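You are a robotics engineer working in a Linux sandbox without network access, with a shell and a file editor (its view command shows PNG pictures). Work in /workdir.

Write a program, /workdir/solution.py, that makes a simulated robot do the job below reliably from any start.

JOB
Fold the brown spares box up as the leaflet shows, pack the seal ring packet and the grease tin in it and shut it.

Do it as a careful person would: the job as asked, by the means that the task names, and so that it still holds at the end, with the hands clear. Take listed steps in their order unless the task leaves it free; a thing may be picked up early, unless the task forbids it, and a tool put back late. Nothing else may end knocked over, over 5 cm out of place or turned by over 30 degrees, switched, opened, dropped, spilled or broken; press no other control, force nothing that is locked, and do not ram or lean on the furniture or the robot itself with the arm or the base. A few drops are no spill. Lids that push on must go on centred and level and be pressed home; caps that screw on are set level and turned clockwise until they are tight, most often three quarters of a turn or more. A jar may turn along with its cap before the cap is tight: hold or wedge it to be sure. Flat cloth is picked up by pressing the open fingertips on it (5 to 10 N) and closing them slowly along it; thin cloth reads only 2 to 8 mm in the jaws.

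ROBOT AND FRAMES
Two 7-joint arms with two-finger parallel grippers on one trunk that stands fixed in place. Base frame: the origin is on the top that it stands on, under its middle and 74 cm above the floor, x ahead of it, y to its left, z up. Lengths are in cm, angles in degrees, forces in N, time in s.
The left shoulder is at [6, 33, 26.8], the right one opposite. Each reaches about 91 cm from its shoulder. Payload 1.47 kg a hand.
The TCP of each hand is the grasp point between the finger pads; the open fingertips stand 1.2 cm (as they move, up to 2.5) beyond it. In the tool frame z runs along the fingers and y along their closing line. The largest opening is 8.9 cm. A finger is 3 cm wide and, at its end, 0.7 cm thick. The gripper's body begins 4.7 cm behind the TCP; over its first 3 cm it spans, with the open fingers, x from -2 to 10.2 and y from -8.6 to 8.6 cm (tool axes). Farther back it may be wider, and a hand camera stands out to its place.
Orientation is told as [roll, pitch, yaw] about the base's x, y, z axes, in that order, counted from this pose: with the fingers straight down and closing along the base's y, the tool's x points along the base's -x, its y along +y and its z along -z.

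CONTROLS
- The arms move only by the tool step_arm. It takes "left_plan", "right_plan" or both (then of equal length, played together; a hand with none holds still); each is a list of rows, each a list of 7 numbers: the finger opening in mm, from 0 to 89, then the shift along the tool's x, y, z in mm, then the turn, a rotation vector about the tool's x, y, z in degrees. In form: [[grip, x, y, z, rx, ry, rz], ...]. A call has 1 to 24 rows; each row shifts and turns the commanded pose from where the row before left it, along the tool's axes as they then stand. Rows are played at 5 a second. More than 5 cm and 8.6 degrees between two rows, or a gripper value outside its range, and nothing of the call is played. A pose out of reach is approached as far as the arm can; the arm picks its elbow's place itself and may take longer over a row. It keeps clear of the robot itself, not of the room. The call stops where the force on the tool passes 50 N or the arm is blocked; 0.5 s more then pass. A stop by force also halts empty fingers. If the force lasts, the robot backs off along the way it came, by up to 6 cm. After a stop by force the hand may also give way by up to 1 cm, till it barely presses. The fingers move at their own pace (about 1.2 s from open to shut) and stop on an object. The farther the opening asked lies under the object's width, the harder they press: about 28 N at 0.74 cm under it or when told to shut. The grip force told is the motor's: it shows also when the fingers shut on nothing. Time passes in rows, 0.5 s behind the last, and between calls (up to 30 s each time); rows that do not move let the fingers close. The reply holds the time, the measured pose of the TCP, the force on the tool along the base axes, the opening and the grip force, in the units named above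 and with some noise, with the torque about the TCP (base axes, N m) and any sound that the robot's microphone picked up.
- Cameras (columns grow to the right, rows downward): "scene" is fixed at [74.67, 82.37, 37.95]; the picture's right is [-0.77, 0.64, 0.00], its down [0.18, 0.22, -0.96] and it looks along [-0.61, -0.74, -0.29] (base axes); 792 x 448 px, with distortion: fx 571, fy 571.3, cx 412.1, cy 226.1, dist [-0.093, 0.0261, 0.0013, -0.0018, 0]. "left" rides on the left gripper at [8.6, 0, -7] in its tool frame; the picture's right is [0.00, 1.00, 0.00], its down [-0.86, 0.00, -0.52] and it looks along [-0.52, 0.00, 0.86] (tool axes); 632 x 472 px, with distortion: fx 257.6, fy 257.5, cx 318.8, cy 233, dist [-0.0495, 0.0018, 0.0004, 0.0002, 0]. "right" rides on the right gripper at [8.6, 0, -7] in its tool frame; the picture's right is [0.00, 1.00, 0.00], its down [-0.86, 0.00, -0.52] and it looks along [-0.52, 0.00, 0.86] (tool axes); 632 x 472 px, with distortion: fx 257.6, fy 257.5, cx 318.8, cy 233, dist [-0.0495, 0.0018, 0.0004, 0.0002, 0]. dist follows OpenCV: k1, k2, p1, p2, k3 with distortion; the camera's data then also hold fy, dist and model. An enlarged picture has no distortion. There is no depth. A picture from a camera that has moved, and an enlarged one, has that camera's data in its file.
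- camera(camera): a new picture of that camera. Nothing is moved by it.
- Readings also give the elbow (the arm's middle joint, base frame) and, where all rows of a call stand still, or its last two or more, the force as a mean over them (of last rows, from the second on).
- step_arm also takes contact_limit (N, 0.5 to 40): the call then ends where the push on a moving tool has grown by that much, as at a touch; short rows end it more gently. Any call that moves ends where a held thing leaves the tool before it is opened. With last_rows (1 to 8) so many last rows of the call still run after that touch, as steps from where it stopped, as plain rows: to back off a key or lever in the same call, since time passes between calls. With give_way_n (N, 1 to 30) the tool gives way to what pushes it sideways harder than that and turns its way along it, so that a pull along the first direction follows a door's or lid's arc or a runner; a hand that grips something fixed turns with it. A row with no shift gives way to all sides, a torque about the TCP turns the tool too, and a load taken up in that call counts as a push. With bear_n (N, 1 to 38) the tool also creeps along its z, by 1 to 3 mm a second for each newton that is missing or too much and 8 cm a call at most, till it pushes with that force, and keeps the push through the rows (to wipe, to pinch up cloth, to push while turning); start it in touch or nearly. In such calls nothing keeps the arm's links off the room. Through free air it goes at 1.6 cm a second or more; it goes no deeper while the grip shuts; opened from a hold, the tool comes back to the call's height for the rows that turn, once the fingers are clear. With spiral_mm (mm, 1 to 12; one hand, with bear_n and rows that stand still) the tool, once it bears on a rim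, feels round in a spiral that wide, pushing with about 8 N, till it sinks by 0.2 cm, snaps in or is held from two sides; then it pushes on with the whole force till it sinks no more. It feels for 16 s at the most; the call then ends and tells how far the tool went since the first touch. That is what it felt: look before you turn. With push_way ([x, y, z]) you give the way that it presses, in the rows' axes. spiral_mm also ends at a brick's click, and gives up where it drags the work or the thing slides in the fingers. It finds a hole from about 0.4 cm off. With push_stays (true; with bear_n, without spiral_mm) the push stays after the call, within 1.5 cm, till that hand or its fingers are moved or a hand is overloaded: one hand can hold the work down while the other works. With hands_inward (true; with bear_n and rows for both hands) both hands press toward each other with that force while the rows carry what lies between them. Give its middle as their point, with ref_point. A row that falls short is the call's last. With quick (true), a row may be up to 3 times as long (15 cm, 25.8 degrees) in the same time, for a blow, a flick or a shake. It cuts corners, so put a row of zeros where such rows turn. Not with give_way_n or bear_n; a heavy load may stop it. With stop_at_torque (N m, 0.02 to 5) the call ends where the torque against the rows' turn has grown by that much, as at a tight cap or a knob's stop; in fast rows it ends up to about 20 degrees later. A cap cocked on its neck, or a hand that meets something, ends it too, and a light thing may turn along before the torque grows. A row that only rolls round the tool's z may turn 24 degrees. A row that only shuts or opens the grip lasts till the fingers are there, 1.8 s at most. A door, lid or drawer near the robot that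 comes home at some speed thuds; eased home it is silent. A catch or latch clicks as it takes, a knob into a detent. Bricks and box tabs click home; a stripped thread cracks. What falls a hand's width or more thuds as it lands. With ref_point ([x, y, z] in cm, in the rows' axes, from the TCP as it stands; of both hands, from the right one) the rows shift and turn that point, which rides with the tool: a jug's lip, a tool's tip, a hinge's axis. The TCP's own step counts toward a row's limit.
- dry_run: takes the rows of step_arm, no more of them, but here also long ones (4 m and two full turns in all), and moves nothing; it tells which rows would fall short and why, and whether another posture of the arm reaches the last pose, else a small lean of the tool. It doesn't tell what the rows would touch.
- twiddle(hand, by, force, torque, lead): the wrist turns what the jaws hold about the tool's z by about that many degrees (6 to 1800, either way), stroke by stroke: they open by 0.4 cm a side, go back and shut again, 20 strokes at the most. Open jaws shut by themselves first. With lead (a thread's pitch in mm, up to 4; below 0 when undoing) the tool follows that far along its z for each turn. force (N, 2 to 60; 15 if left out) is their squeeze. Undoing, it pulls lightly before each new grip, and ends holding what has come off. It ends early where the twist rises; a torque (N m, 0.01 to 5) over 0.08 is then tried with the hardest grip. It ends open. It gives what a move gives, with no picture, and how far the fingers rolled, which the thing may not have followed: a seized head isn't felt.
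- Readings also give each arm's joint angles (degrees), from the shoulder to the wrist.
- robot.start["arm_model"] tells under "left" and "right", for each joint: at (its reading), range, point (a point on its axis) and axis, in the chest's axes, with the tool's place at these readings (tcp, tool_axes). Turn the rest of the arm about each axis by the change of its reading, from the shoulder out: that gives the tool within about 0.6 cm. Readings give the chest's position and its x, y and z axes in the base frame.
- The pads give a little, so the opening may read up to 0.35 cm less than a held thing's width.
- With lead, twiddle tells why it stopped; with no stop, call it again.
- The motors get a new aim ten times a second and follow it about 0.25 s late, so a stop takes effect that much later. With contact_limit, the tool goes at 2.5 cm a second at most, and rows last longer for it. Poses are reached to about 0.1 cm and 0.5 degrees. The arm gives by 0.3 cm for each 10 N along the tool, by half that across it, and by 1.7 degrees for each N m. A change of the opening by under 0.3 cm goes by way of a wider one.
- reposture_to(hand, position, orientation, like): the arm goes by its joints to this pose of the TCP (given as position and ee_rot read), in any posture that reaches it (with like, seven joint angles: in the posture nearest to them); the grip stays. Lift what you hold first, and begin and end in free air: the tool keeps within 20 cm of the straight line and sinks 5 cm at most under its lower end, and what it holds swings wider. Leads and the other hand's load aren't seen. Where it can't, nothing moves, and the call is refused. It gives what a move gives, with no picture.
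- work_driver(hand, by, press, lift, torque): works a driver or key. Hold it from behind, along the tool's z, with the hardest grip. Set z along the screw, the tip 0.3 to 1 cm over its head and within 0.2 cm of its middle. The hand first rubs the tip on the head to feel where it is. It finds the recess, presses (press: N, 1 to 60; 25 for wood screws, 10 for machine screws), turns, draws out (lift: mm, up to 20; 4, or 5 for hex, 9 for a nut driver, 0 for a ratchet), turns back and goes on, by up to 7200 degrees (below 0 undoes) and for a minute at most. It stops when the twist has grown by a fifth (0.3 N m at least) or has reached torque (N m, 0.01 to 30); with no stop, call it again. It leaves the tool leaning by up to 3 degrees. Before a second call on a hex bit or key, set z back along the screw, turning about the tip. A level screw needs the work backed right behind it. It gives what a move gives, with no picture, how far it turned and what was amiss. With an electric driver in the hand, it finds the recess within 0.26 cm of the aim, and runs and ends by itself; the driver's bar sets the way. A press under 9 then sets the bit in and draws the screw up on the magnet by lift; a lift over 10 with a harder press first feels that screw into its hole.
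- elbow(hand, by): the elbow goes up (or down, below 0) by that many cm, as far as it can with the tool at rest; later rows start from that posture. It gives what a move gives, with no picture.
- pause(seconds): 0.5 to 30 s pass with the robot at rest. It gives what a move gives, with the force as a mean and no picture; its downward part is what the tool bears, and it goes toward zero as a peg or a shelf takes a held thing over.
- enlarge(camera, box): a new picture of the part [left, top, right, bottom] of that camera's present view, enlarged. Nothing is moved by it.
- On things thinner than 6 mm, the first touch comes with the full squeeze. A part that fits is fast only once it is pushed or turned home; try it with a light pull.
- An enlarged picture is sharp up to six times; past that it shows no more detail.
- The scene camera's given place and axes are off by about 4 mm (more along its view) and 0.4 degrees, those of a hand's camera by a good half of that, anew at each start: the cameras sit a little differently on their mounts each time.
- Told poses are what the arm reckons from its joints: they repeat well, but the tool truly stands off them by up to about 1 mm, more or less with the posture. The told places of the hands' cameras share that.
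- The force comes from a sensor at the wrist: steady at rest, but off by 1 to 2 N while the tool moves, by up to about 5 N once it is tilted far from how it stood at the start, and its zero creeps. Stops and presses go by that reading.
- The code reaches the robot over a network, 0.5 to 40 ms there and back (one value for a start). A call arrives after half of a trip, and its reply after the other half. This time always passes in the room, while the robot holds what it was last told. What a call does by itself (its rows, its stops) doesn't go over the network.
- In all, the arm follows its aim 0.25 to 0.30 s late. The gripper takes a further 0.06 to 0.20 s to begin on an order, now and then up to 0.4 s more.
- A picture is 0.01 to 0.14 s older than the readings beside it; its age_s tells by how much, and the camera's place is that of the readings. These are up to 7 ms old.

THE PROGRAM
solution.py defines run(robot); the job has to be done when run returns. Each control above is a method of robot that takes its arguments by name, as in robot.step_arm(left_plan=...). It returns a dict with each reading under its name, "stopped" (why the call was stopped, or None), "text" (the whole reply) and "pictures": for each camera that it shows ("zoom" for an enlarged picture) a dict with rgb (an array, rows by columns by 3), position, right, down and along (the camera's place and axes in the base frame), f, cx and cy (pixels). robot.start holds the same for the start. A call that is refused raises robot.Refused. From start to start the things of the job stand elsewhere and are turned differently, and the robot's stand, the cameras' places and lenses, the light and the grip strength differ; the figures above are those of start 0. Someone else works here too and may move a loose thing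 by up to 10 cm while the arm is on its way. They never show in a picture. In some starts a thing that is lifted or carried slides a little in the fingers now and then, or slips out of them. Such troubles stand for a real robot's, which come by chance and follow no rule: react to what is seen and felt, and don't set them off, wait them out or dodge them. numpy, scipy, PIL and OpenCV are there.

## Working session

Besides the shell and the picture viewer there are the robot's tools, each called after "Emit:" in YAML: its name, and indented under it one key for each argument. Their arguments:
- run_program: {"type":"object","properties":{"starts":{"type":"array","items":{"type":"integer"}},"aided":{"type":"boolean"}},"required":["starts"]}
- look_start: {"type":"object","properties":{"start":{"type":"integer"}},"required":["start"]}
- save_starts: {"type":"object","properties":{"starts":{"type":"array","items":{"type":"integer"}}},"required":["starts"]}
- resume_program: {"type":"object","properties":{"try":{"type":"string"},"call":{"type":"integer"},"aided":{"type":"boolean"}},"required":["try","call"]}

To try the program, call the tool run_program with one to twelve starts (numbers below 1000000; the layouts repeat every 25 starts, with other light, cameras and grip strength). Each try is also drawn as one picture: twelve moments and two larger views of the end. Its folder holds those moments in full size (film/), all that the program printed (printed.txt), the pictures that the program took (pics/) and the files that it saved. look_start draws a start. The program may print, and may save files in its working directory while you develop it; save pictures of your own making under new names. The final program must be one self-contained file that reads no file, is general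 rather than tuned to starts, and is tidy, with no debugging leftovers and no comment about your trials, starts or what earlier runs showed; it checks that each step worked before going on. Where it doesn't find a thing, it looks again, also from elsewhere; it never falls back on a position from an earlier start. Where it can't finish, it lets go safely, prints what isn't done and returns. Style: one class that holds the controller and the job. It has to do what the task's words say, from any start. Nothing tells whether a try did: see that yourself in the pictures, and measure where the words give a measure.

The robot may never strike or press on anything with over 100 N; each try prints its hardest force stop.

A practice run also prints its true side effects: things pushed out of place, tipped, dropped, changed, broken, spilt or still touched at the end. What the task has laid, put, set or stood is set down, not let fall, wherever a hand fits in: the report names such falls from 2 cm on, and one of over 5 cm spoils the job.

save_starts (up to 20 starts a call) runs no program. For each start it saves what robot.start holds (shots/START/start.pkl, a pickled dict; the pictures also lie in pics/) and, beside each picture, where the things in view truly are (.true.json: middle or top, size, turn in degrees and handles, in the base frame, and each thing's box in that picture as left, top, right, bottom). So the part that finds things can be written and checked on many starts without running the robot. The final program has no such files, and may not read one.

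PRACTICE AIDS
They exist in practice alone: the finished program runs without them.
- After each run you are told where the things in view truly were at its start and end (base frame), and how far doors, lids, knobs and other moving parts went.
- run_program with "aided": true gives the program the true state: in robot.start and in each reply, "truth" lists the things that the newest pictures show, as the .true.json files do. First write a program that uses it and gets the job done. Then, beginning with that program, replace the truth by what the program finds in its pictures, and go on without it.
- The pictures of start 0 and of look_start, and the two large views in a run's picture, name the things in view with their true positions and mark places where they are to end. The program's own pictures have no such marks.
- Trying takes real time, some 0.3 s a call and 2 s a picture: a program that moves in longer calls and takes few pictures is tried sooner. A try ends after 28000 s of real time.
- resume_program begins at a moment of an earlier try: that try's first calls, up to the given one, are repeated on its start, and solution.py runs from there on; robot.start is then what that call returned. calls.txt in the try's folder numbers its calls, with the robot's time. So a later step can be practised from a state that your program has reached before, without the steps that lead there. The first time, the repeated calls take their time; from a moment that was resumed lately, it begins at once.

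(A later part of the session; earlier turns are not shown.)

Emit:
run_program:
  starts: [9,18,5,1,2,3,8,20]
  aided: true

```text
start 9: the program ran to its end; ended at 1595 s after 999 calls; force stops 0; side effects: none; picture: runs/063_start9/film.png
truly, at the start (base frame, cm): brown spares box middle [21.0, -11.8, 0.2], turned -174.0 degrees; seal ring packet middle [3.9, 12.1, 0.9], turned 53.0 degrees; brown spares box inside top [21.0, -11.9, 0.3], turned -174.0 degrees; grease tin middle [15.0, 18.3, 0.9], turned -152.0 degrees; leaflet middle [47.5, -8.3, 13.3], turned -89.0 degrees; brown spares box left side middle [32.8, -10.6, 0.2], turned to 0.0 degrees (shut 90.0, open 0.0); brown spares box left front ear middle [31.5, 1.6, 0.2], turned to -0.0 degrees (shut 90.0, open 0.0); brown spares box left back ear middle [34.0, -22.8, 0.2], turned to 0.0 degrees (shut 90.0, open 0.0); marker pen middle [45.0, 34.0, 0.9], turned -70.0 degrees; brown spares box front wall middle [19.8, 0.5, 0.2], turned to -0.0 degrees (shut 90.0, open 0.0); brown spares box back wall middle [22.3, -24.0, 0.2], turned to -0.0 degrees (shut 90.0, open 0.0); brown spares box left lid wing middle [34.3, -35.0, 0.2], turned to 0.0 degrees (shut 90.0, open 0.0); brown spares box wall top middle [19.5, 3.5, 0.2], turned to -0.0 degrees (shut 90.0, open 0.0); brown spares box inner wall middle [19.2, 6.4, 0.2], turned to -0.0 degrees (shut 90.0, open 0.0); brown spares box lid middle [23.5, -35.8, 0.2], turned to 0.0 degrees (shut 90.0, open 0.0)
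truly, at the end (base frame, cm): brown spares box middle [20.3, 6.9, 0.2], turned -178.0 degrees; seal ring packet middle [23.0, 40.2, 0.9], turned 90.0 degrees; brown spares box inside top [20.3, 6.7, 0.3], turned -178.0 degrees; grease tin middle [30.5, 41.9, 0.9], turned 178.0 degrees; brown spares box inner wall middle [20.0, 18.5, 6.0], turned to 69.6 degrees (shut 90.0, open 0.0); brown spares box left front ear middle [27.0, 17.0, 3.4], turned to 78.6 degrees (shut 90.0, open 0.0); brown spares box left side middle [30.0, 7.2, 2.8], turned to 77.0 degrees (shut 90.0, open 0.0); leaflet middle [52.0, -0.5, 13.3], turned -86.0 degrees; brown spares box left lid wing middle [31.8, -17.3, 0.2], turned to 0.5 degrees (shut 90.0, open 0.0); brown spares box front wall middle [20.0, 18.5, 2.0], turned to 43.4 degrees (shut 90.0, open 0.0); brown spares box left back ear middle [27.4, -2.1, 3.4], turned to 92.2 degrees (shut 90.0, open 0.0); brown spares box right front ear middle [13.2, 16.5, 3.3], turned to 80.9 degrees (shut 90.0, open 0.0); brown spares box lid middle [21.0, -17.2, 0.2], turned to 0.0 degrees (shut 90.0, open 0.0); brown spares box right side middle [10.6, 6.6, 2.8], turned to 78.6 degrees (shut 90.0, open 0.0); brown spares box back wall middle [20.6, -5.4, 0.2], turned to -0.0 degrees (shut 90.0, open 0.0); brown spares box right back ear middle [13.8, -2.5, 3.3], turned to 92.5 degrees (shut 90.0, open 0.0)
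truly, parts that move: brown spares box left side turns from 90 (shut) to 0 (open) degrees: 0 at the start, 0 to 131.9 on the way, 77 at the end; brown spares box left front ear turns from 90 (shut) to 0 (open) degrees: -0 at the start, -0 to 146.2 on the way, 78.6 at the end; brown spares box left back ear turns from 90 (shut) to 0 (open) degrees: 0 at the start, 0 to 162.5 on the way, 92.2 at the end; brown spares box front wall turns from 90 (shut) to 0 (open) degrees: -0 at the start, -0.1 to 90.9 on the way, 43.4 at the end; brown spares box back wall turns from 90 (shut) to 0 (open) degrees: -0 at the start, -1.7 to 0.6 on the way, -0 at the end; brown spares box left lid wing turns from 90 (shut) to 0 (open) degrees: 0 at the start, 0 to 0.5 on the way, 0.5 at the end; brown spares box wall top turns from 90 (shut) to 0 (open) degrees: -0 at the start, -0.1 to 59 on the way, 30.8 at the end; brown spares box inner wall turns from 90 (shut) to 0 (open) degrees: -0 at the start, -0 to 123.1 on the way, 69.6 at the end

start 18: the program ran to its end; ended at 1880 s after 1138 calls; force stops 0; side effects: none; picture: runs/063_start18/film.png
truly, at the start (base frame, cm): brown spares box middle [15.2, -12.4, 0.2], turned -177.0 degrees; seal ring packet middle [2.4, 15.1, 0.9], turned -104.0 degrees; brown spares box inside top [15.2, -12.5, 0.3], turned -177.0 degrees; grease tin middle [14.4, 15.6, 0.9], turned -158.0 degrees; leaflet middle [44.1, -8.8, 13.3], turned -102.0 degrees; brown spares box left back ear middle [27.6, -24.0, 0.2], turned to 0.0 degrees (shut 90.0, open 0.0); brown spares box left side middle [27.0, -11.8, 0.2], turned to 0.0 degrees (shut 90.0, open 0.0); brown spares box left lid wing middle [27.2, -36.3, 0.2],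 turned to 0.0 degrees (shut 90.0, open 0.0); brown spares box left front ear middle [26.4, 0.4, 0.2], turned to -0.0 degrees (shut 90.0, open 0.0); brown spares box back wall middle [15.8, -24.7, 0.2], turned to -0.0 degrees (shut 90.0, open 0.0); brown spares box lid middle [16.4, -36.5, 0.2], turned to 0.0 degrees (shut 90.0, open 0.0); brown spares box inner wall middle [14.3, 5.9, 0.2], turned to -0.0 degrees (shut 90.0, open 0.0); brown spares box wall top middle [14.4, 2.9, 0.2], turned to -0.0 degrees (shut 90.0, open 0.0); brown spares box front wall middle [14.6, -0.1, 0.2], turned to -0.0 degrees (shut 90.0, open 0.0); marker pen middle [45.0, 34.0, 0.9], turned -70.0 degrees
truly, at the end (base frame, cm): brown spares box middle [29.1, 5.8, 0.2], turned 173.0 degrees; seal ring packet middle [24.2, 38.9, 0.9], turned -90.0 degrees; brown spares box inside top [29.0, 5.6, 0.3], turned 173.0 degrees; grease tin middle [37.0, 41.7, 0.9], turned 158.0 degrees; brown spares box wall top middle [30.2, 15.1, 5.5], turned to 80.6 degrees (shut 90.0, open 0.0); brown spares box left front ear middle [36.4, 14.3, 2.8], turned to 89.6 degrees (shut 90.0, open 0.0); brown spares box inner wall middle [30.2, 14.7, 3.0], turned to 98.5 degrees (shut 90.0, open 0.0); brown spares box front wall middle [30.3, 15.4, 2.8], turned to 89.5 degrees (shut 90.0, open 0.0); brown spares box right lid wing middle [17.5, -17.4, 2.3], turned to 94.5 degrees (shut 90.0, open 0.0); brown spares box left side middle [38.1, 4.6, 2.8], turned to 89.7 degrees (shut 90.0, open 0.0); brown spares box right front ear middle [24.0, 15.8, 2.9], turned to 89.6 degrees (shut 90.0, open 0.0); brown spares box right back ear middle [21.7, -2.6, 2.9], turned to 91.3 degrees (shut 90.0, open 0.0);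 brown spares box lid middle [26.0, -18.1, 0.2], turned to -1.3 degrees (shut 90.0, open 0.0); brown spares box left lid wing middle [34.4, -19.6, 2.3], turned to 97.1 degrees (shut 90.0, open 0.0); brown spares box right side middle [19.9, 6.9, 2.8], turned to 88.7 degrees (shut 90.0, open 0.0); brown spares box back wall middle [27.5, -6.4, 0.2], turned to 1.1 degrees (shut 90.0, open 0.0)
truly, parts that move: brown spares box left back ear turns from 90 (shut) to 0 (open) degrees: 0 at the start, 0 to 162.5 on the way, 91.2 at the end; brown spares box left side turns from 90 (shut) to 0 (open) degrees: 0 at the start, 0 to 131 on the way, 89.7 at the end; brown spares box left lid wing turns from 90 (shut) to 0 (open) degrees: 0 at the start, 0 to 164.4 on the way, 97.1 at the end; brown spares box left front ear turns from 90 (shut) to 0 (open) degrees: -0 at the start, -0 to 143.6 on the way, 89.6 at the end; brown spares box back wall turns from 90 (shut) to 0 (open) degrees: -0 at the start, -2.2 to 90.5 on the way, 1.1 at the end; brown spares box lid turns from 90 (shut) to 0 (open) degrees: 0 at the start, -1.6 to 0.5 on the way, -1.3 at the end; brown spares box inner wall turns from 90 (shut) to 0 (open) degrees: -0 at the start, -0 to 108.5 on the way, 98.5 at the end; brown spares box wall top turns from 90 (shut) to 0 (open) degrees: -0 at the start, -0 to 97.1 on the way, 80.6 at the end

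start 5: the program ran to its end; ended at 1854 s after 1083 calls; force stops 0; side effects: none; picture: runs/063_start5/film.png
truly, at the start (base frame, cm): brown spares box middle [15.9, -1.7, 0.2], turned -175.0 degrees; seal ring packet middle [17.2, 27.0, 0.9], turned 19.0 degrees; brown spares box inside top [15.9, -1.8, 0.3], turned -175.0 degrees; grease tin middle [28.0, 26.2, 0.9], turned -17.0 degrees; marker pen middle [45.0, 34.0, 0.9], turned -70.0 degrees; brown spares box left front ear middle [26.6, 11.5, 0.2], turned to -0.0 degrees (shut 90.0, open 0.0); brown spares box left side middle [27.6, -0.7, 0.2], turned to 0.0 degrees (shut 90.0, open 0.0); brown spares box left back ear middle [28.6, -12.9, 0.2], turned to 0.0 degrees (shut 90.0, open 0.0); parts bin middle [49.0, 71.0, 6.3], turned -90.0 degrees; leaflet middle [42.9, -25.5, 13.3], turned -99.0 degrees; brown spares box front wall middle [14.8, 10.6, 0.2], turned to -0.0 degrees (shut 90.0, open 0.0); brown spares box wall top middle [14.6, 13.6, 0.2], turned to -0.0 degrees (shut 90.0, open 0.0); brown spares box inner wall middle [14.3, 16.5, 0.2], turned to -0.0 degrees (shut 90.0, open 0.0); brown spares box back wall middle [16.9, -14.0, 0.2], turned to -0.0 degrees (shut 90.0, open 0.0)
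truly, at the end (base frame, cm): brown spares box inside top [24.2, 8.9, 0.3], turned -176.0 degrees; brown spares box wall top middle [23.6, 18.4, 5.5], turned to 80.5 degrees (shut 90.0, open 0.0); brown spares box lid middle [24.3, 8.4, 5.4], turned to 92.6 degrees (shut 90.0, open 0.0); brown spares box right lid wing middle [15.7, 8.2, 3.3], turned to 94.4 degrees (shut 90.0, open 0.0); brown spares box right side middle [15.1, 8.5, 2.8], turned to 89.5 degrees (shut 90.0, open 0.0); brown spares box lid flap middle [23.7, 17.6, 3.1], turned to 87.2 degrees (shut 90.0, open 0.0); brown spares box inner wall middle [23.7, 18.0, 3.0], turned to 98.6 degrees (shut 90.0, open 0.0); brown spares box front wall middle [23.6, 18.7, 2.8], turned to 89.5 degrees (shut 90.0, open 0.0); brown spares box back wall middle [24.8, -0.7, 2.8], turned to 87.8 degrees (shut 90.0, open 0.0); leaflet middle [42.0, -29.9, 13.3], turned -100.0 degrees; brown spares box left lid wing middle [32.9, 9.2, 3.3], turned to 89.5 degrees (shut 90.0, open 0.0); brown spares box left side middle [33.4, 9.6, 2.8], turned to 89.6 degrees (shut 90.0, open 0.0)
truly, parts that move: brown spares box left front ear turns from 90 (shut) to 0 (open) degrees: -0 at the start, -0 to 143.8 on the way, 89.6 at the end; brown spares box left side turns from 90 (shut) to 0 (open) degrees: 0 at the start, 0 to 133.1 on the way, 89.6 at the end; brown spares box left back ear turns from 90 (shut) to 0 (open) degrees: 0 at the start, 0 to 166 on the way, 91.2 at the end; brown spares box front wall turns from 90 (shut) to 0 (open) degrees: -0 at the start, -0.1 to 90.7 on the way, 89.5 at the end; brown spares box wall top turns from 90 (shut) to 0 (open) degrees: -0 at the start, -0 to 91.9 on the way, 80.5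 at the end; brown spares box inner wall turns from 90 (shut) to 0 (open) degrees: -0 at the start, -0 to 108.2 on the way, 98.6 at the end; brown spares box back wall turns from 90 (shut) to 0 (open) degrees: -0 at the start, -2.1 to 90.7 on the way, 87.8 at the end; brown spares box left lid wing turns from 90 (shut) to 0 (open) degrees: 0 at the start, 0 to 162.4 on the way, 89.5 at the end

start 1: the program ran to its end; ended at 1536 s after 937 calls; force stops 0; side effects: none; picture: runs/063_start1/film.png
truly, at the start (base frame, cm): brown spares box middle [18.6, 12.5, 0.2], turned -19.0 degrees; seal ring packet middle [23.1, -23.0, 0.9], turned -156.0 degrees; brown spares box inside top [18.6, 12.6, 0.3], turned -19.0 degrees; grease tin middle [8.8, -22.2, 0.9], turned -108.0 degrees; brown spares box right side middle [29.7, 8.5, 0.2], turned to 0.0 degrees (shut 90.0, open 0.0); brown spares box right front ear middle [25.6, -3.0, 0.2], turned to -0.0 degrees (shut 90.0, open 0.0); brown spares box right back ear middle [33.8, 20.1, 0.2], turned to 0.0 degrees (shut 90.0, open 0.0)
truly, at the end (base frame, cm): brown spares box inside top [25.1, -6.2, 0.3], turned -2.0 degrees; brown spares box wall top middle [24.9, -15.7, 5.5], turned to 80.5 degrees (shut 90.0, open 0.0); brown spares box lid middle [25.2, -5.7, 5.1], turned to 93.8 degrees (shut 90.0, open 0.0); brown spares box inner wall middle [24.9, -15.3, 3.0], turned to 98.6 degrees (shut 90.0, open 0.0); brown spares box front wall middle [24.9, -16.0, 2.8], turned to 89.5 degrees (shut 90.0, open 0.0); brown spares box lid flap middle [24.9, -14.9, 2.6], turned to 86.1 degrees (shut 90.0, open 0.0); brown spares box right lid wing middle [33.8, -6.2, 3.0], turned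 to 90.1 degrees (shut 90.0, open 0.0); brown spares box right side middle [34.3, -6.6, 2.8], turned to 89.7 degrees (shut 90.0, open 0.0); brown spares box left lid wing middle [16.6, -5.7, 3.0], turned to 94.1 degrees (shut 90.0, open 0.0); brown spares box left side middle [16.0, -6.1, 2.8], turned to 89.7 degrees (shut 90.0, open 0.0); brown spares box back wall middle [25.4, 3.4, 2.8], turned to 88.2 degrees (shut 90.0, open 0.0); leaflet middle [-16.8, 12.6, 13.3], turned 88.0 degrees
truly, parts that move: brown spares box right side turns from 90 (shut) to 0 (open) degrees: 0 at the start, 0 to 133.3 on the way, 89.7 at the end; brown spares box right front ear turns from 90 (shut) to 0 (open) degrees: -0 at the start, -0.2 to 140.7 on the way, 89.6 at the end; brown spares box right back ear turns from 90 (shut) to 0 (open) degrees: 0 at the start, 0 to 166.6 on the way, 92.9 at the end; brown spares box right lid wing turns from 90 (shut) to 0 (open) degrees: 0 at the start, 0 to 162.3 on the way, 90.1 at the end; brown spares box back wall turns from 90 (shut) to 0 (open) degrees: -0 at the start, -1.8 to 90.6 on the way, 88.2 at the end; brown spares box lid turns from 90 (shut) to 0 (open) degrees: 0 at the start, -2.7 to 93.8 on the way, 93.8 at the end; brown spares box left back ear turns from 90 (shut) to 0 (open) degrees: 0 at the start, -0.1 to 164.6 on the way, 92.1 at the end; brown spares box left side turns from 90 (shut) to 0 (open) degrees: 0 at the start, 0 to 134.1 on the way, 89.7 at the end

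start 2: the program ran to its end; ended at 1213 s after 689 calls; force stops 0; side effects: none; picture: runs/063_start2/film.png
truly, at the start (base frame, cm): brown spares box middle [18.3, 0.0, 0.2], turned -6.0 degrees; seal ring packet middle [27.5, -30.2, 0.9], turned -175.0 degrees; brown spares box inside top [18.4, 0.2, 0.3], turned -6.0 degrees; grease tin middle [17.6, -32.4, 0.9], turned 154.0 degrees; brown spares box right side middle [30.1, -1.3, 0.2], turned to 0.0 degrees (shut 90.0, open 0.0); brown spares box right front ear middle [28.7, -13.5, 0.2], turned to -0.0 degrees (shut 90.0, open 0.0); brown spares box right back ear middle [31.4, 10.9, 0.2], turned to 0.0 degrees (shut 90.0, open 0.0); brown spares box front wall middle [17.0, -12.2, 0.2], turned to -0.0 degrees (shut 90.0, open 0.0); brown spares box wall top middle [16.7, -15.2, 0.2], turned to -0.0 degrees (shut 90.0, open 0.0); brown spares box inner wall middle [16.3, -18.1, 0.2], turned to -0.0 degrees (shut 90.0, open 0.0); brown spares box back wall middle [19.7, 12.3, 0.2], turned to -0.0 degrees (shut 90.0, open 0.0); brown spares box right lid wing middle [31.8, 23.1, 0.2], turned to 0.0 degrees (shut 90.0, open 0.0)
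truly, at the end (base frame, cm): brown spares box inside top [24.7, -5.9, 0.3], turned -19.0 degrees; brown spares box wall top middle [21.7, -15.0, 5.5], turned to 81.5 degrees (shut 90.0, open 0.0); brown spares box lid middle [24.9, -5.5, 5.2], turned to 93.6 degrees (shut 90.0, open 0.0); brown spares box inner wall middle [21.8, -14.6, 2.9], turned to 97.7 degrees (shut 90.0, open 0.0); brown spares box front wall middle [21.6, -15.3, 2.8], turned to 89.5 degrees (shut 90.0, open 0.0); brown spares box lid flap middle [21.9, -14.2, 2.7], turned to 86.3 degrees (shut 90.0, open 0.0); brown spares box right lid wing middle [32.9, -8.4, 3.1], turned to 95.2 degrees (shut 90.0, open 0.0); brown spares box right side middle [33.3, -9.0, 2.8], turned to 89.8 degrees (shut 90.0, open 0.0); brown spares box left lid wing middle [16.5, -3.0, 3.1], turned to 90.0 degrees (shut 90.0, open 0.0); brown spares box left side middle [16.0, -3.2, 2.8], turned to 89.7 degrees (shut 90.0, open 0.0); brown spares box back wall middle [27.8, 3.1, 2.8], turned to 88.1 degrees (shut 90.0, open 0.0)
truly, parts that move: brown spares box right side turns from 90 (shut) to 0 (open) degrees: 0 at the start, 0 to 134.3 on the way, 89.8 at the end; brown spares box right front ear turns from 90 (shut) to 0 (open) degrees: -0 at the start, -0.3 to 141.6 on the way, 89.6 at the end; brown spares box right back ear turns from 90 (shut) to 0 (open) degrees: 0 at the start, -0.3 to 165.7 on the way, 93.4 at the end; brown spares box front wall turns from 90 (shut) to 0 (open) degrees: -0 at the start, -0 to 90.5 on the way, 89.5 at the end; brown spares box wall top turns from 90 (shut) to 0 (open) degrees: -0 at the start, -0 to 97.3 on the way, 81.5 at the end; brown spares box inner wall turns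 from 90 (shut) to 0 (open) degrees: -0 at the start, -0 to 107 on the way, 97.7 at the end; brown spares box back wall turns from 90 (shut) to 0 (open) degrees: -0 at the start, -1.4 to 90.6 on the way, 88.1 at the end; brown spares box right lid wing turns from 90 (shut) to 0 (open) degrees: 0 at the start, 0 to 161.7 on the way, 95.2 at the end

start 3: the program ran to its end; ended at 1594 s after 975 calls; force stops 1, the hardest at 50 N; side effects: none; picture: runs/063_start3/film.png
truly, at the start (base frame, cm): brown spares box middle [17.4, 13.3, 0.2], turned -10.0 degrees; seal ring packet middle [20.2, -15.1, 0.9], turned -133.0 degrees; brown spares box inside top [17.4, 13.5, 0.3], turned -10.0 degrees; grease tin middle [8.2, -23.6, 0.9], turned 26.0 degrees; brown spares box right side middle [29.0, 11.2, 0.2], turned to 0.0 degrees (shut 90.0, open 0.0); brown spares box right back ear middle [31.2, 23.3, 0.2], turned to 0.0 degrees (shut 90.0, open 0.0); brown spares box right front ear middle [26.8, -0.8, 0.2], turned to -0.0 degrees (shut 90.0, open 0.0); brown spares box back wall middle [19.6, 25.5, 0.2], turned to -0.0 degrees (shut 90.0, open 0.0); brown spares box front wall middle [15.2, 1.2, 0.2], turned to -0.0 degrees (shut 90.0, open 0.0); brown spares box wall top middle [14.6, -1.7, 0.2], turned to -0.0 degrees (shut 90.0, open 0.0); brown spares box right lid wing middle [32.4, 35.5, 0.2], turned to 0.0 degrees (shut 90.0, open 0.0); brown spares box inner wall middle [14.1, -4.6, 0.2], turned to -0.0 degrees (shut 90.0, open 0.0); brown spares box lid middle [21.7, 37.1, 0.2], turned to 0.0 degrees (shut 90.0, open 0.0); brown spares box left side middle [5.8, 15.5, 0.2], turned to 0.0 degrees (shut 90.0, open 0.0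)
truly, at the end (base frame, cm): brown spares box inside top [23.2, -3.0, 0.3], turned -13.0 degrees; brown spares box wall top middle [21.1, -12.3, 5.5], turned to 80.6 degrees (shut 90.0, open 0.0); brown spares box lid middle [23.3, -2.5, 5.2], turned to 93.6 degrees (shut 90.0, open 0.0); brown spares box inner wall middle [21.2, -11.9, 3.0], turned to 98.5 degrees (shut 90.0, open 0.0); brown spares box front wall middle [21.0, -12.6, 2.8], turned to 89.5 degrees (shut 90.0, open 0.0); brown spares box lid flap middle [21.3, -11.5, 2.7], turned to 86.3 degrees (shut 90.0, open 0.0); brown spares box left lid wing middle [14.9, -0.9, 3.1], turned to 94.6 degrees (shut 90.0, open 0.0); brown spares box left side middle [14.2, -1.2, 2.8], turned to 89.7 degrees (shut 90.0, open 0.0); brown spares box right lid wing middle [31.7, -4.7, 3.1], turned to 89.9 degrees (shut 90.0, open 0.0); brown spares box right side middle [32.1, -5.2, 2.8], turned to 89.7 degrees (shut 90.0, open 0.0); brown spares box back wall middle [25.3, 6.4, 2.8], turned to 88.0 degrees (shut 90.0, open 0.0)
truly, parts that move: brown spares box right side turns from 90 (shut) to 0 (open) degrees: 0 at the start, 0 to 133.9 on the way, 89.7 at the end; brown spares box right back ear turns from 90 (shut) to 0 (open) degrees: 0 at the start, 0 to 166.1 on the way, 92 at the end; brown spares box right front ear turns from 90 (shut) to 0 (open) degrees: -0 at the start, -0.2 to 139.9 on the way, 89.6 at the end; brown spares box back wall turns from 90 (shut) to 0 (open) degrees: -0 at the start, -1.8 to 90.6 on the way, 88 at the end; brown spares box front wall turns from 90 (shut) to 0 (open) degrees: -0 at the start, -0.2 to 90.6 on the way, 89.5 at the end; brown spares box wall top turns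 from 90 (shut) to 0 (open) degrees: -0 at the start, -0 to 91.2 on the way, 80.6 at the end; brown spares box right lid wing turns from 90 (shut) to 0 (open) degrees: 0 at the start, 0 to 160.8 on the way, 89.9 at the end; brown spares box inner wall turns from 90 (shut) to 0 (open) degrees: -0 at the start, -0 to 108.3 on the way, 98.5 at the end

start 8: the program ran to its end; ended at 1685 s after 1015 calls; force stops 0; side effects: none; picture: runs/063_start8/film.png
truly, at the start (base frame, cm): brown spares box middle [17.2, 16.4, 0.2], turned 7.0 degrees; seal ring packet middle [10.9, -20.2, 0.9], turned -171.0 degrees; brown spares box inside top [17.1, 16.6, 0.3], turned 7.0 degrees; grease tin middle [3.7, -10.4, 0.9], turned 94.0 degrees; brown spares box right front ear middle [30.4, 5.7, 0.2], turned to -0.0 degrees (shut 90.0, open 0.0); brown spares box right back ear middle [27.3, 30.0, 0.2], turned to 0.0 degrees (shut 90.0, open 0.0); brown spares box right side middle [28.9, 17.9, 0.2], turned to 0.0 degrees (shut 90.0, open 0.0); brown spares box inner wall middle [19.5, -1.7, 0.2], turned to -0.0 degrees (shut 90.0, open 0.0); brown spares box wall top middle [19.1, 1.2, 0.2], turned to -0.0 degrees (shut 90.0, open 0.0); brown spares box right lid wing middle [24.8, 42.0, 0.2], turned to 0.0 degrees (shut 90.0, open 0.0); brown spares box front wall middle [18.7, 4.2, 0.2], turned to -0.0 degrees (shut 90.0, open 0.0); brown spares box back wall middle [15.6, 28.6, 0.2], turned to -0.0 degrees (shut 90.0, open 0.0); brown spares box lid middle [14.1, 40.3, 0.2], turned to 0.0 degrees (shut 90.0, open 0.0)
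truly, at the end (base frame, cm): brown spares box inside top [24.9, 0.1, 0.3], turned -3.0 degrees; brown spares box wall top middle [24.4, -9.4, 5.5], turned to 80.6 degrees (shut 90.0, open 0.0); brown spares box lid middle [25.0, 0.6, 5.3], turned to 92.9 degrees (shut 90.0, open 0.0); brown spares box lid flap middle [24.4, -8.6, 3.0], turned to 86.9 degrees (shut 90.0, open 0.0); brown spares box inner wall middle [24.4, -9.1, 3.0], turned to 98.6 degrees (shut 90.0, open 0.0); brown spares box front wall middle [24.3, -9.8, 2.8], turned to 89.5 degrees (shut 90.0, open 0.0); brown spares box left lid wing middle [16.4, 0.8, 3.2], turned to 93.9 degrees (shut 90.0, open 0.0); brown spares box left side middle [15.8, 0.5, 2.8], turned to 89.6 degrees (shut 90.0, open 0.0); brown spares box right lid wing middle [33.6, -0.3, 3.2], turned to 89.6 degrees (shut 90.0, open 0.0); brown spares box right side middle [34.1, -0.7, 2.8], turned to 89.6 degrees (shut 90.0, open 0.0); brown spares box back wall middle [25.5, 9.6, 2.8], turned to 87.8 degrees (shut 90.0, open 0.0)
truly, parts that move: brown spares box right front ear turns from 90 (shut) to 0 (open) degrees: -0 at the start, -0.6 to 143.5 on the way, 89.6 at the end; brown spares box right back ear turns from 90 (shut) to 0 (open) degrees: 0 at the start, -0.6 to 163.6 on the way, 90.9 at the end; brown spares box right side turns from 90 (shut) to 0 (open) degrees: 0 at the start, 0 to 134.5 on the way, 89.6 at the end; brown spares box inner wall turns from 90 (shut) to 0 (open) degrees: -0 at the start, -0 to 109.3 on the way, 98.6 at the end; brown spares box wall top turns from 90 (shut) to 0 (open) degrees: -0 at the start, -0.1 to 92.1 on the way, 80.6 at the end; brown spares box right lid wing turns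 from 90 (shut) to 0 (open) degrees: 0 at the start, 0 to 161.5 on the way, 89.6 at the end; brown spares box front wall turns from 90 (shut) to 0 (open) degrees: -0 at the start, -0.1 to 90.7 on the way, 89.5 at the end; brown spares box back wall turns from 90 (shut) to 0 (open) degrees: -0 at the start, -2.2 to 90.5 on the way, 87.8 at the end

start 20: the program ran to its end; ended at 1051 s after 615 calls; force stops 0; side effects: none; picture: runs/063_start20/film.png
truly, at the start (base frame, cm): brown spares box middle [19.4, -10.0, 0.2], turned -2.0 degrees; seal ring packet middle [18.4, -51.5, 0.9], turned 145.0 degrees; brown spares box inside top [19.4, -9.9, 0.3], turned -2.0 degrees; grease tin middle [25.7, -36.9, 0.9], turned 155.0 degrees; brown spares box right back ear middle [31.7, 1.8, 0.2], turned to 0.0 degrees (shut 90.0, open 0.0); brown spares box right side middle [31.2, -10.5, 0.2], turned to 0.0 degrees (shut 90.0, open 0.0); brown spares box right lid wing middle [31.1, 14.0, 0.2], turned to 0.0 degrees (shut 90.0, open 0.0); brown spares box back wall middle [19.9, 2.3, 0.2], turned to -0.0 degrees (shut 90.0, open 0.0); brown spares box right front ear middle [30.8, -22.7, 0.2], turned to -0.0 degrees (shut 90.0, open 0.0); marker pen middle [-15.0, -54.0, 0.9], turned 110.0 degrees; parts bin middle [-19.0, -91.0, 6.3], turned 90.0 degrees; brown spares box lid middle [20.3, 14.1, 0.2], turned to 0.0 degrees (shut 90.0, open 0.0)
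truly, at the end (base frame, cm): brown spares box wall top middle [24.3, -16.5, 5.5], turned to 80.7 degrees (shut 90.0, open 0.0); brown spares box lid middle [26.7, -6.7, 5.5], turned to 92.0 degrees (shut 90.0, open 0.0); brown spares box lid flap middle [24.5, -15.7, 3.3], turned to 87.7 degrees (shut 90.0, open 0.0); brown spares box inner wall middle [24.4, -16.1, 3.0], turned to 98.4 degrees (shut 90.0, open 0.0); brown spares box front wall middle [24.2, -16.8, 2.8], turned to 89.5 degrees (shut 90.0, open 0.0); brown spares box right lid wing middle [35.1, -9.2, 3.4], turned to 90.3 degrees (shut 90.0, open 0.0); brown spares box right side middle [35.5, -9.6, 2.8], turned to 89.5 degrees (shut 90.0, open 0.0); brown spares box back wall middle [28.9, 2.1, 2.8], turned to 87.7 degrees (shut 90.0, open 0.0); brown spares box left lid wing middle [18.3, -5.0, 3.4], turned to 93.6 degrees (shut 90.0, open 0.0); brown spares box left side middle [17.7, -5.1, 2.8], turned to 89.5 degrees (shut 90.0, open 0.0)
truly, parts that move: brown spares box right back ear turns from 90 (shut) to 0 (open) degrees: 0 at the start, -0.1 to 163.6 on the way, 90.4 at the end; brown spares box right side turns from 90 (shut) to 0 (open) degrees: 0 at the start, 0 to 134.1 on the way, 89.5 at the end; brown spares box right lid wing turns from 90 (shut) to 0 (open) degrees: 0 at the start, 0 to 161.3 on the way, 90.3 at the end; brown spares box back wall turns from 90 (shut) to 0 (open) degrees: -0 at the start, -1.4 to 90.5 on the way, 87.7 at the end; brown spares box right front ear turns from 90 (shut) to 0 (open) degrees: -0 at the start, -0.1 to 141.3 on the way, 89.6 at the end; brown spares box lid turns from 90 (shut) to 0 (open) degrees: 0 at the start, -2.9 to 92.2 on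 the way, 92 at the end; brown spares box lid flap turns from 90 (shut) to 0 (open) degrees: 0 at the start, 0 to 129.9 on the way, 87.7 at the end; brown spares box left lid wing turns from 90 (shut) to 0 (open) degrees: 0 at the start, 0 to 158.9 on the way, 93.6 at the end
```

```bash
cd /workdir; dev/c 063 9,18 | cut -c1-300 | head -150
```

```text
== 9 #16 @21,-12,186 
set packet aside: r1.4 #36 s? g[0.3 1.2] 
set tin aside: disturbed 42 [0. 0. 0.2] [-0.5 -1.3 8.] #59 
set packet aside: #79 @23,-14,181 
set packet aside: r-0.0 #102 
move box: touch148 #154 @23,-9,181 
move box: touch171 #177 @23,-8,181 
move box: touch198 #204 @23,-6,181 
move box: touch224 #232 @23,-5,180 
move box: touch251 #259 
move box: touch280 #290 
move box: touch313 #323 
move box: touch344 #354 @23,-1,181 
move box: touch377 #386 !could not move the box. #391 
move box: touch409 #418 
move box: touch435 #443 
move box: rf touch464 #472 
move box: touch494 #502 @22,3,183 
move box: touch522 #530 
move box: touch545 #555 @22,4,184 
move box: touch571 #582 r0.8 #613 fS=53/50 nS=46/52 
near side: r1.1 #659 disturbed 650 [0.4 -55.8 0.] rf #680 disturbed 669 [0.1 -48.4 0.] r1.4 #707 nS=77/78 
near front ear: r1.2 #727 disturbed 717 [-1.9 0.2 -14.8] r0.9 #752 nS=73/74 nFE=84/84 
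move box: #883 @22,6,180 #928 FW=49/52 WT=56/31 IW=90/70 
roll front wall over: !an ear is in the way. #968 FW=41/42 WT=44/31 IW=57/70 fFE=90/75 
roll front wall over: r0.3 !an ear is in the way. #997 WT=62/31 IW=40/70 fFE=90/79 END t1595 real 1609 cpu 132
== 18 #16 @15,-13,183 s[-0.6 -0.1] 
set tin aside: r0.9 #41 
move box: r0.0 touch122 #130 @15,-11,182 s[-0.3 0.5] g[-0.3 0.5] 
move box: r1.4 touch153 #163 
move box: r-0.3 touch180 #190 @16,-8,178 s[-0.4 0.7] g[-0.3 0.5] 
move box: touch211 #219 @17,1,165 s[-0.3 0.6] g[-0.3 0.6] 
move box: touch237 #249 @18,3,162 
move box: touch268 #274 
move box: touch288 #299 
move box: touch319 #327 @18,6,158 g[-0.2 0.5] 
move box: touch348 #356 s[-0.3 0.4] g[-0.1 0.5] !could not move the box. #362 
move box: touch380 #386 
move box: touch402 #408 @20,10,153 s[-0.4 0.6] 
move box: touch426 #434 @20,12,150 r1.1 #466 fS=49/51 nS=44/52 s[-0.3 0.6] g[-0.2 0.6] 
far side: #490 @20,13,143 fS=60/58 
far side: rf #521 err[-0.3 -0.5 0.] fS=78/76 
move box: #571 @24,3,162 
set packet aside: disturbed 581 [-0.1 0. 0.1] [-0.4 -0.2 -0.5] #588 s[-0.3 0.5] g[-0.2 0.6] rf #611 s[-0.3 0.7] g[-0.2 0.6] disturbed 599 [1.8 0. 3.5] #639 nS=71/71 nFE=84/82 
move box: #661 @18,6,174 nS=71/77 s[-0.3 0.5] g[-0.2 0.5] #685 fS=74/73 fFE=84/81 s[-0.4 0.5] g[-0.3 0.5] 
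move box: r1.2 #730 @23,-3,162 fS=72/77 s[-0.2 0.5] #755 nS=72/70 nBE=96/93 
move box: #797 @23,9,168 #844 FW=90/90 WT=90/74 IW=90/105 fS=92/88 fFE=90/90 nS=86/88 nFE=90/90 
move box: #938 @23,9,156 r1.1 #968 BW=4/4 fG=55/51 nG=44/52 s[-0.3 0.5] g[-0.2 0.5] 
move box: #988 @24,15,162 s[-0.3 0.5] g[-0.2 0.5] #1017 BW=0/1 fG=113/97 s[-0.4 0.3] g[-0.3 0.5] 
move box: #1035 @24,6,174 s[-0.3 0.5] g[-0.2 0.6] #1060 @29,6,173 nG=50/58 s[-0.4 0.5] g[-0.2 0.5] 
set packet aside: disturbed 1100 [0. 0. 0.] [0.6 -1. -1.5] r0.8 disturbed 1109 [0.2 -0.1 0.5] r0.2 touch1130 #1136 s[-0.4 0.4] g[-0.3 0.5] END t1879 real 1881 cpu 185
```

```bash
cd /workdir; cut -c1-260 /tmp/f1 | head -60; echo; cut -c1-260 /tmp/f2 | head -40; wc src/*
```

```text
24@8,17,180: ILL R0.6 ILL S0.7 ILL s1.1 ILL E-9.0 ILL e-9.0 ILL B0.3 ILL b-9.0 Q ILL F-9.0 [15,9,174;2.0] L ILL K1.2 W G1.1 g1.3 [12,12,186;2.0] f1.4 {s2.8} {s2.8} p-9.0 t1.3 [16,15,180;0.2] h-0.5 31s
0@18,14,12: [24,6,0;0.7] R S s E e B b Q F L [24,-3,0;2.8] K W G g f p t [25,-6,-12;2.8] h 19s
21@17,15,19: <s2.8>(25,-35) <g1.9>(-5,-20) [24,-6,0;0.8] R S s E1.5 e B b Q F L K W G g f p t h1.1 21s
7@13,16,2: <s1.2>(-9,-22) <g2.2>(22,-37) [20,-6,0;0.7] R S s [20,-3,0;2.8] E e B b Q [20,-6,12;2.8] F L [20,-6,0;2.8] K W G g f1.4 {s0.8} p0.6 t [19,-15,-6;2.8] h1.1 77s
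15@11,-16,2: [20,-6,0;-0.3] R S s [20,-6,-12;2.8] E e B b Q [20,-12,6;2.8] F L K W G g f {s2.8} p0.2 t h 38s
1@19,12,-19: [24,6,0;2.8] R S s E e B b Q F L [24,-3,0;2.8] K W G g f p {g2.8} t h1.4 21s
2@18,0,-6: R S [24,-3,6;2.8] s E e B b Q <s2.8>(28,-42) [24,-6,-6;2.8] F L K W G g f p {g2.7} t h 23s
4@19,9,-2: R S s <s2.8>(30,-30) [24,6,0;2.8] E e B b Q F L [24,-6,0;2.8] K W G g f p t h1.2 21s
6@23,6,38: R S s E e B b1.1 Q <g1.4>(20,-42) [24,-6,0;2.8] F L K W G g f p t h 24s
10@24,8,1: R S s E1.5 e B [24,3,0;2.8] b Q F L [24,-6,0;2.8] K W G g f p {g2.8} t h1.3 21s
12@17,12,12: R S s <s1.5>(-1,-16) [24,3,0;2.8] E e B b Q F L [24,-6,0;2.8] K W G g f p t [24,-6,0;2.8] h1.2 25s
14@20,12,-8: <s2.5>(24,-35) <g1.8>(-5,-21) [24,-6,0;2.8] R S s E e B b Q F L K W G g f p1.5 t h 20s

19@19,17,-4: <s2.8>(24,-30) [24,6,0;1.1] R S s E e B b Q F L [24,-6,0;2.8] K W G g f p t [24,-6,0;2.8] h0.9 20s
20@19,-10,-2: R S s [24,-6,-18;2.8] E e B b Q F L K W G g f p t h 22s
22@19,12,-4: <s2.8>(30,-40) <g1.9>(20,-42) [24,-6,0;1.7] R S s E e B b Q F L K W G g f p t h1.4 19s
23@24,10,1: R S s {s2.8} <s2.2>(23,-40) <g2.2>(32,-42) [24,-6,-6;2.8] E e B b Q F L K W G g f p t h 55s
16@20,-8,175: R1.5 S s <s2.8>(24,33) <g2.8>(46,22) [23,-3,180;2.8] E e B b Q F L [24,6,180;2.8] K [24,6,156;2.8] W [25,9,168;2.8] G g f p t [25,9,186;2.8] h 59s
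  296  1984 13509 src/a_geo.py
   91   562  4593 src/b_arm.py
  151   828  7665 src/c_mov.py
  170  1286 10768 src/d_plan.py
  167  1134 10145 src/e_vis.py
  262  1948 15441 src/f_fold.py
  208  1559 13048 src/g_pack.py
   94   440  4623 src/h_job.py
 1439  9741 79792 total
```

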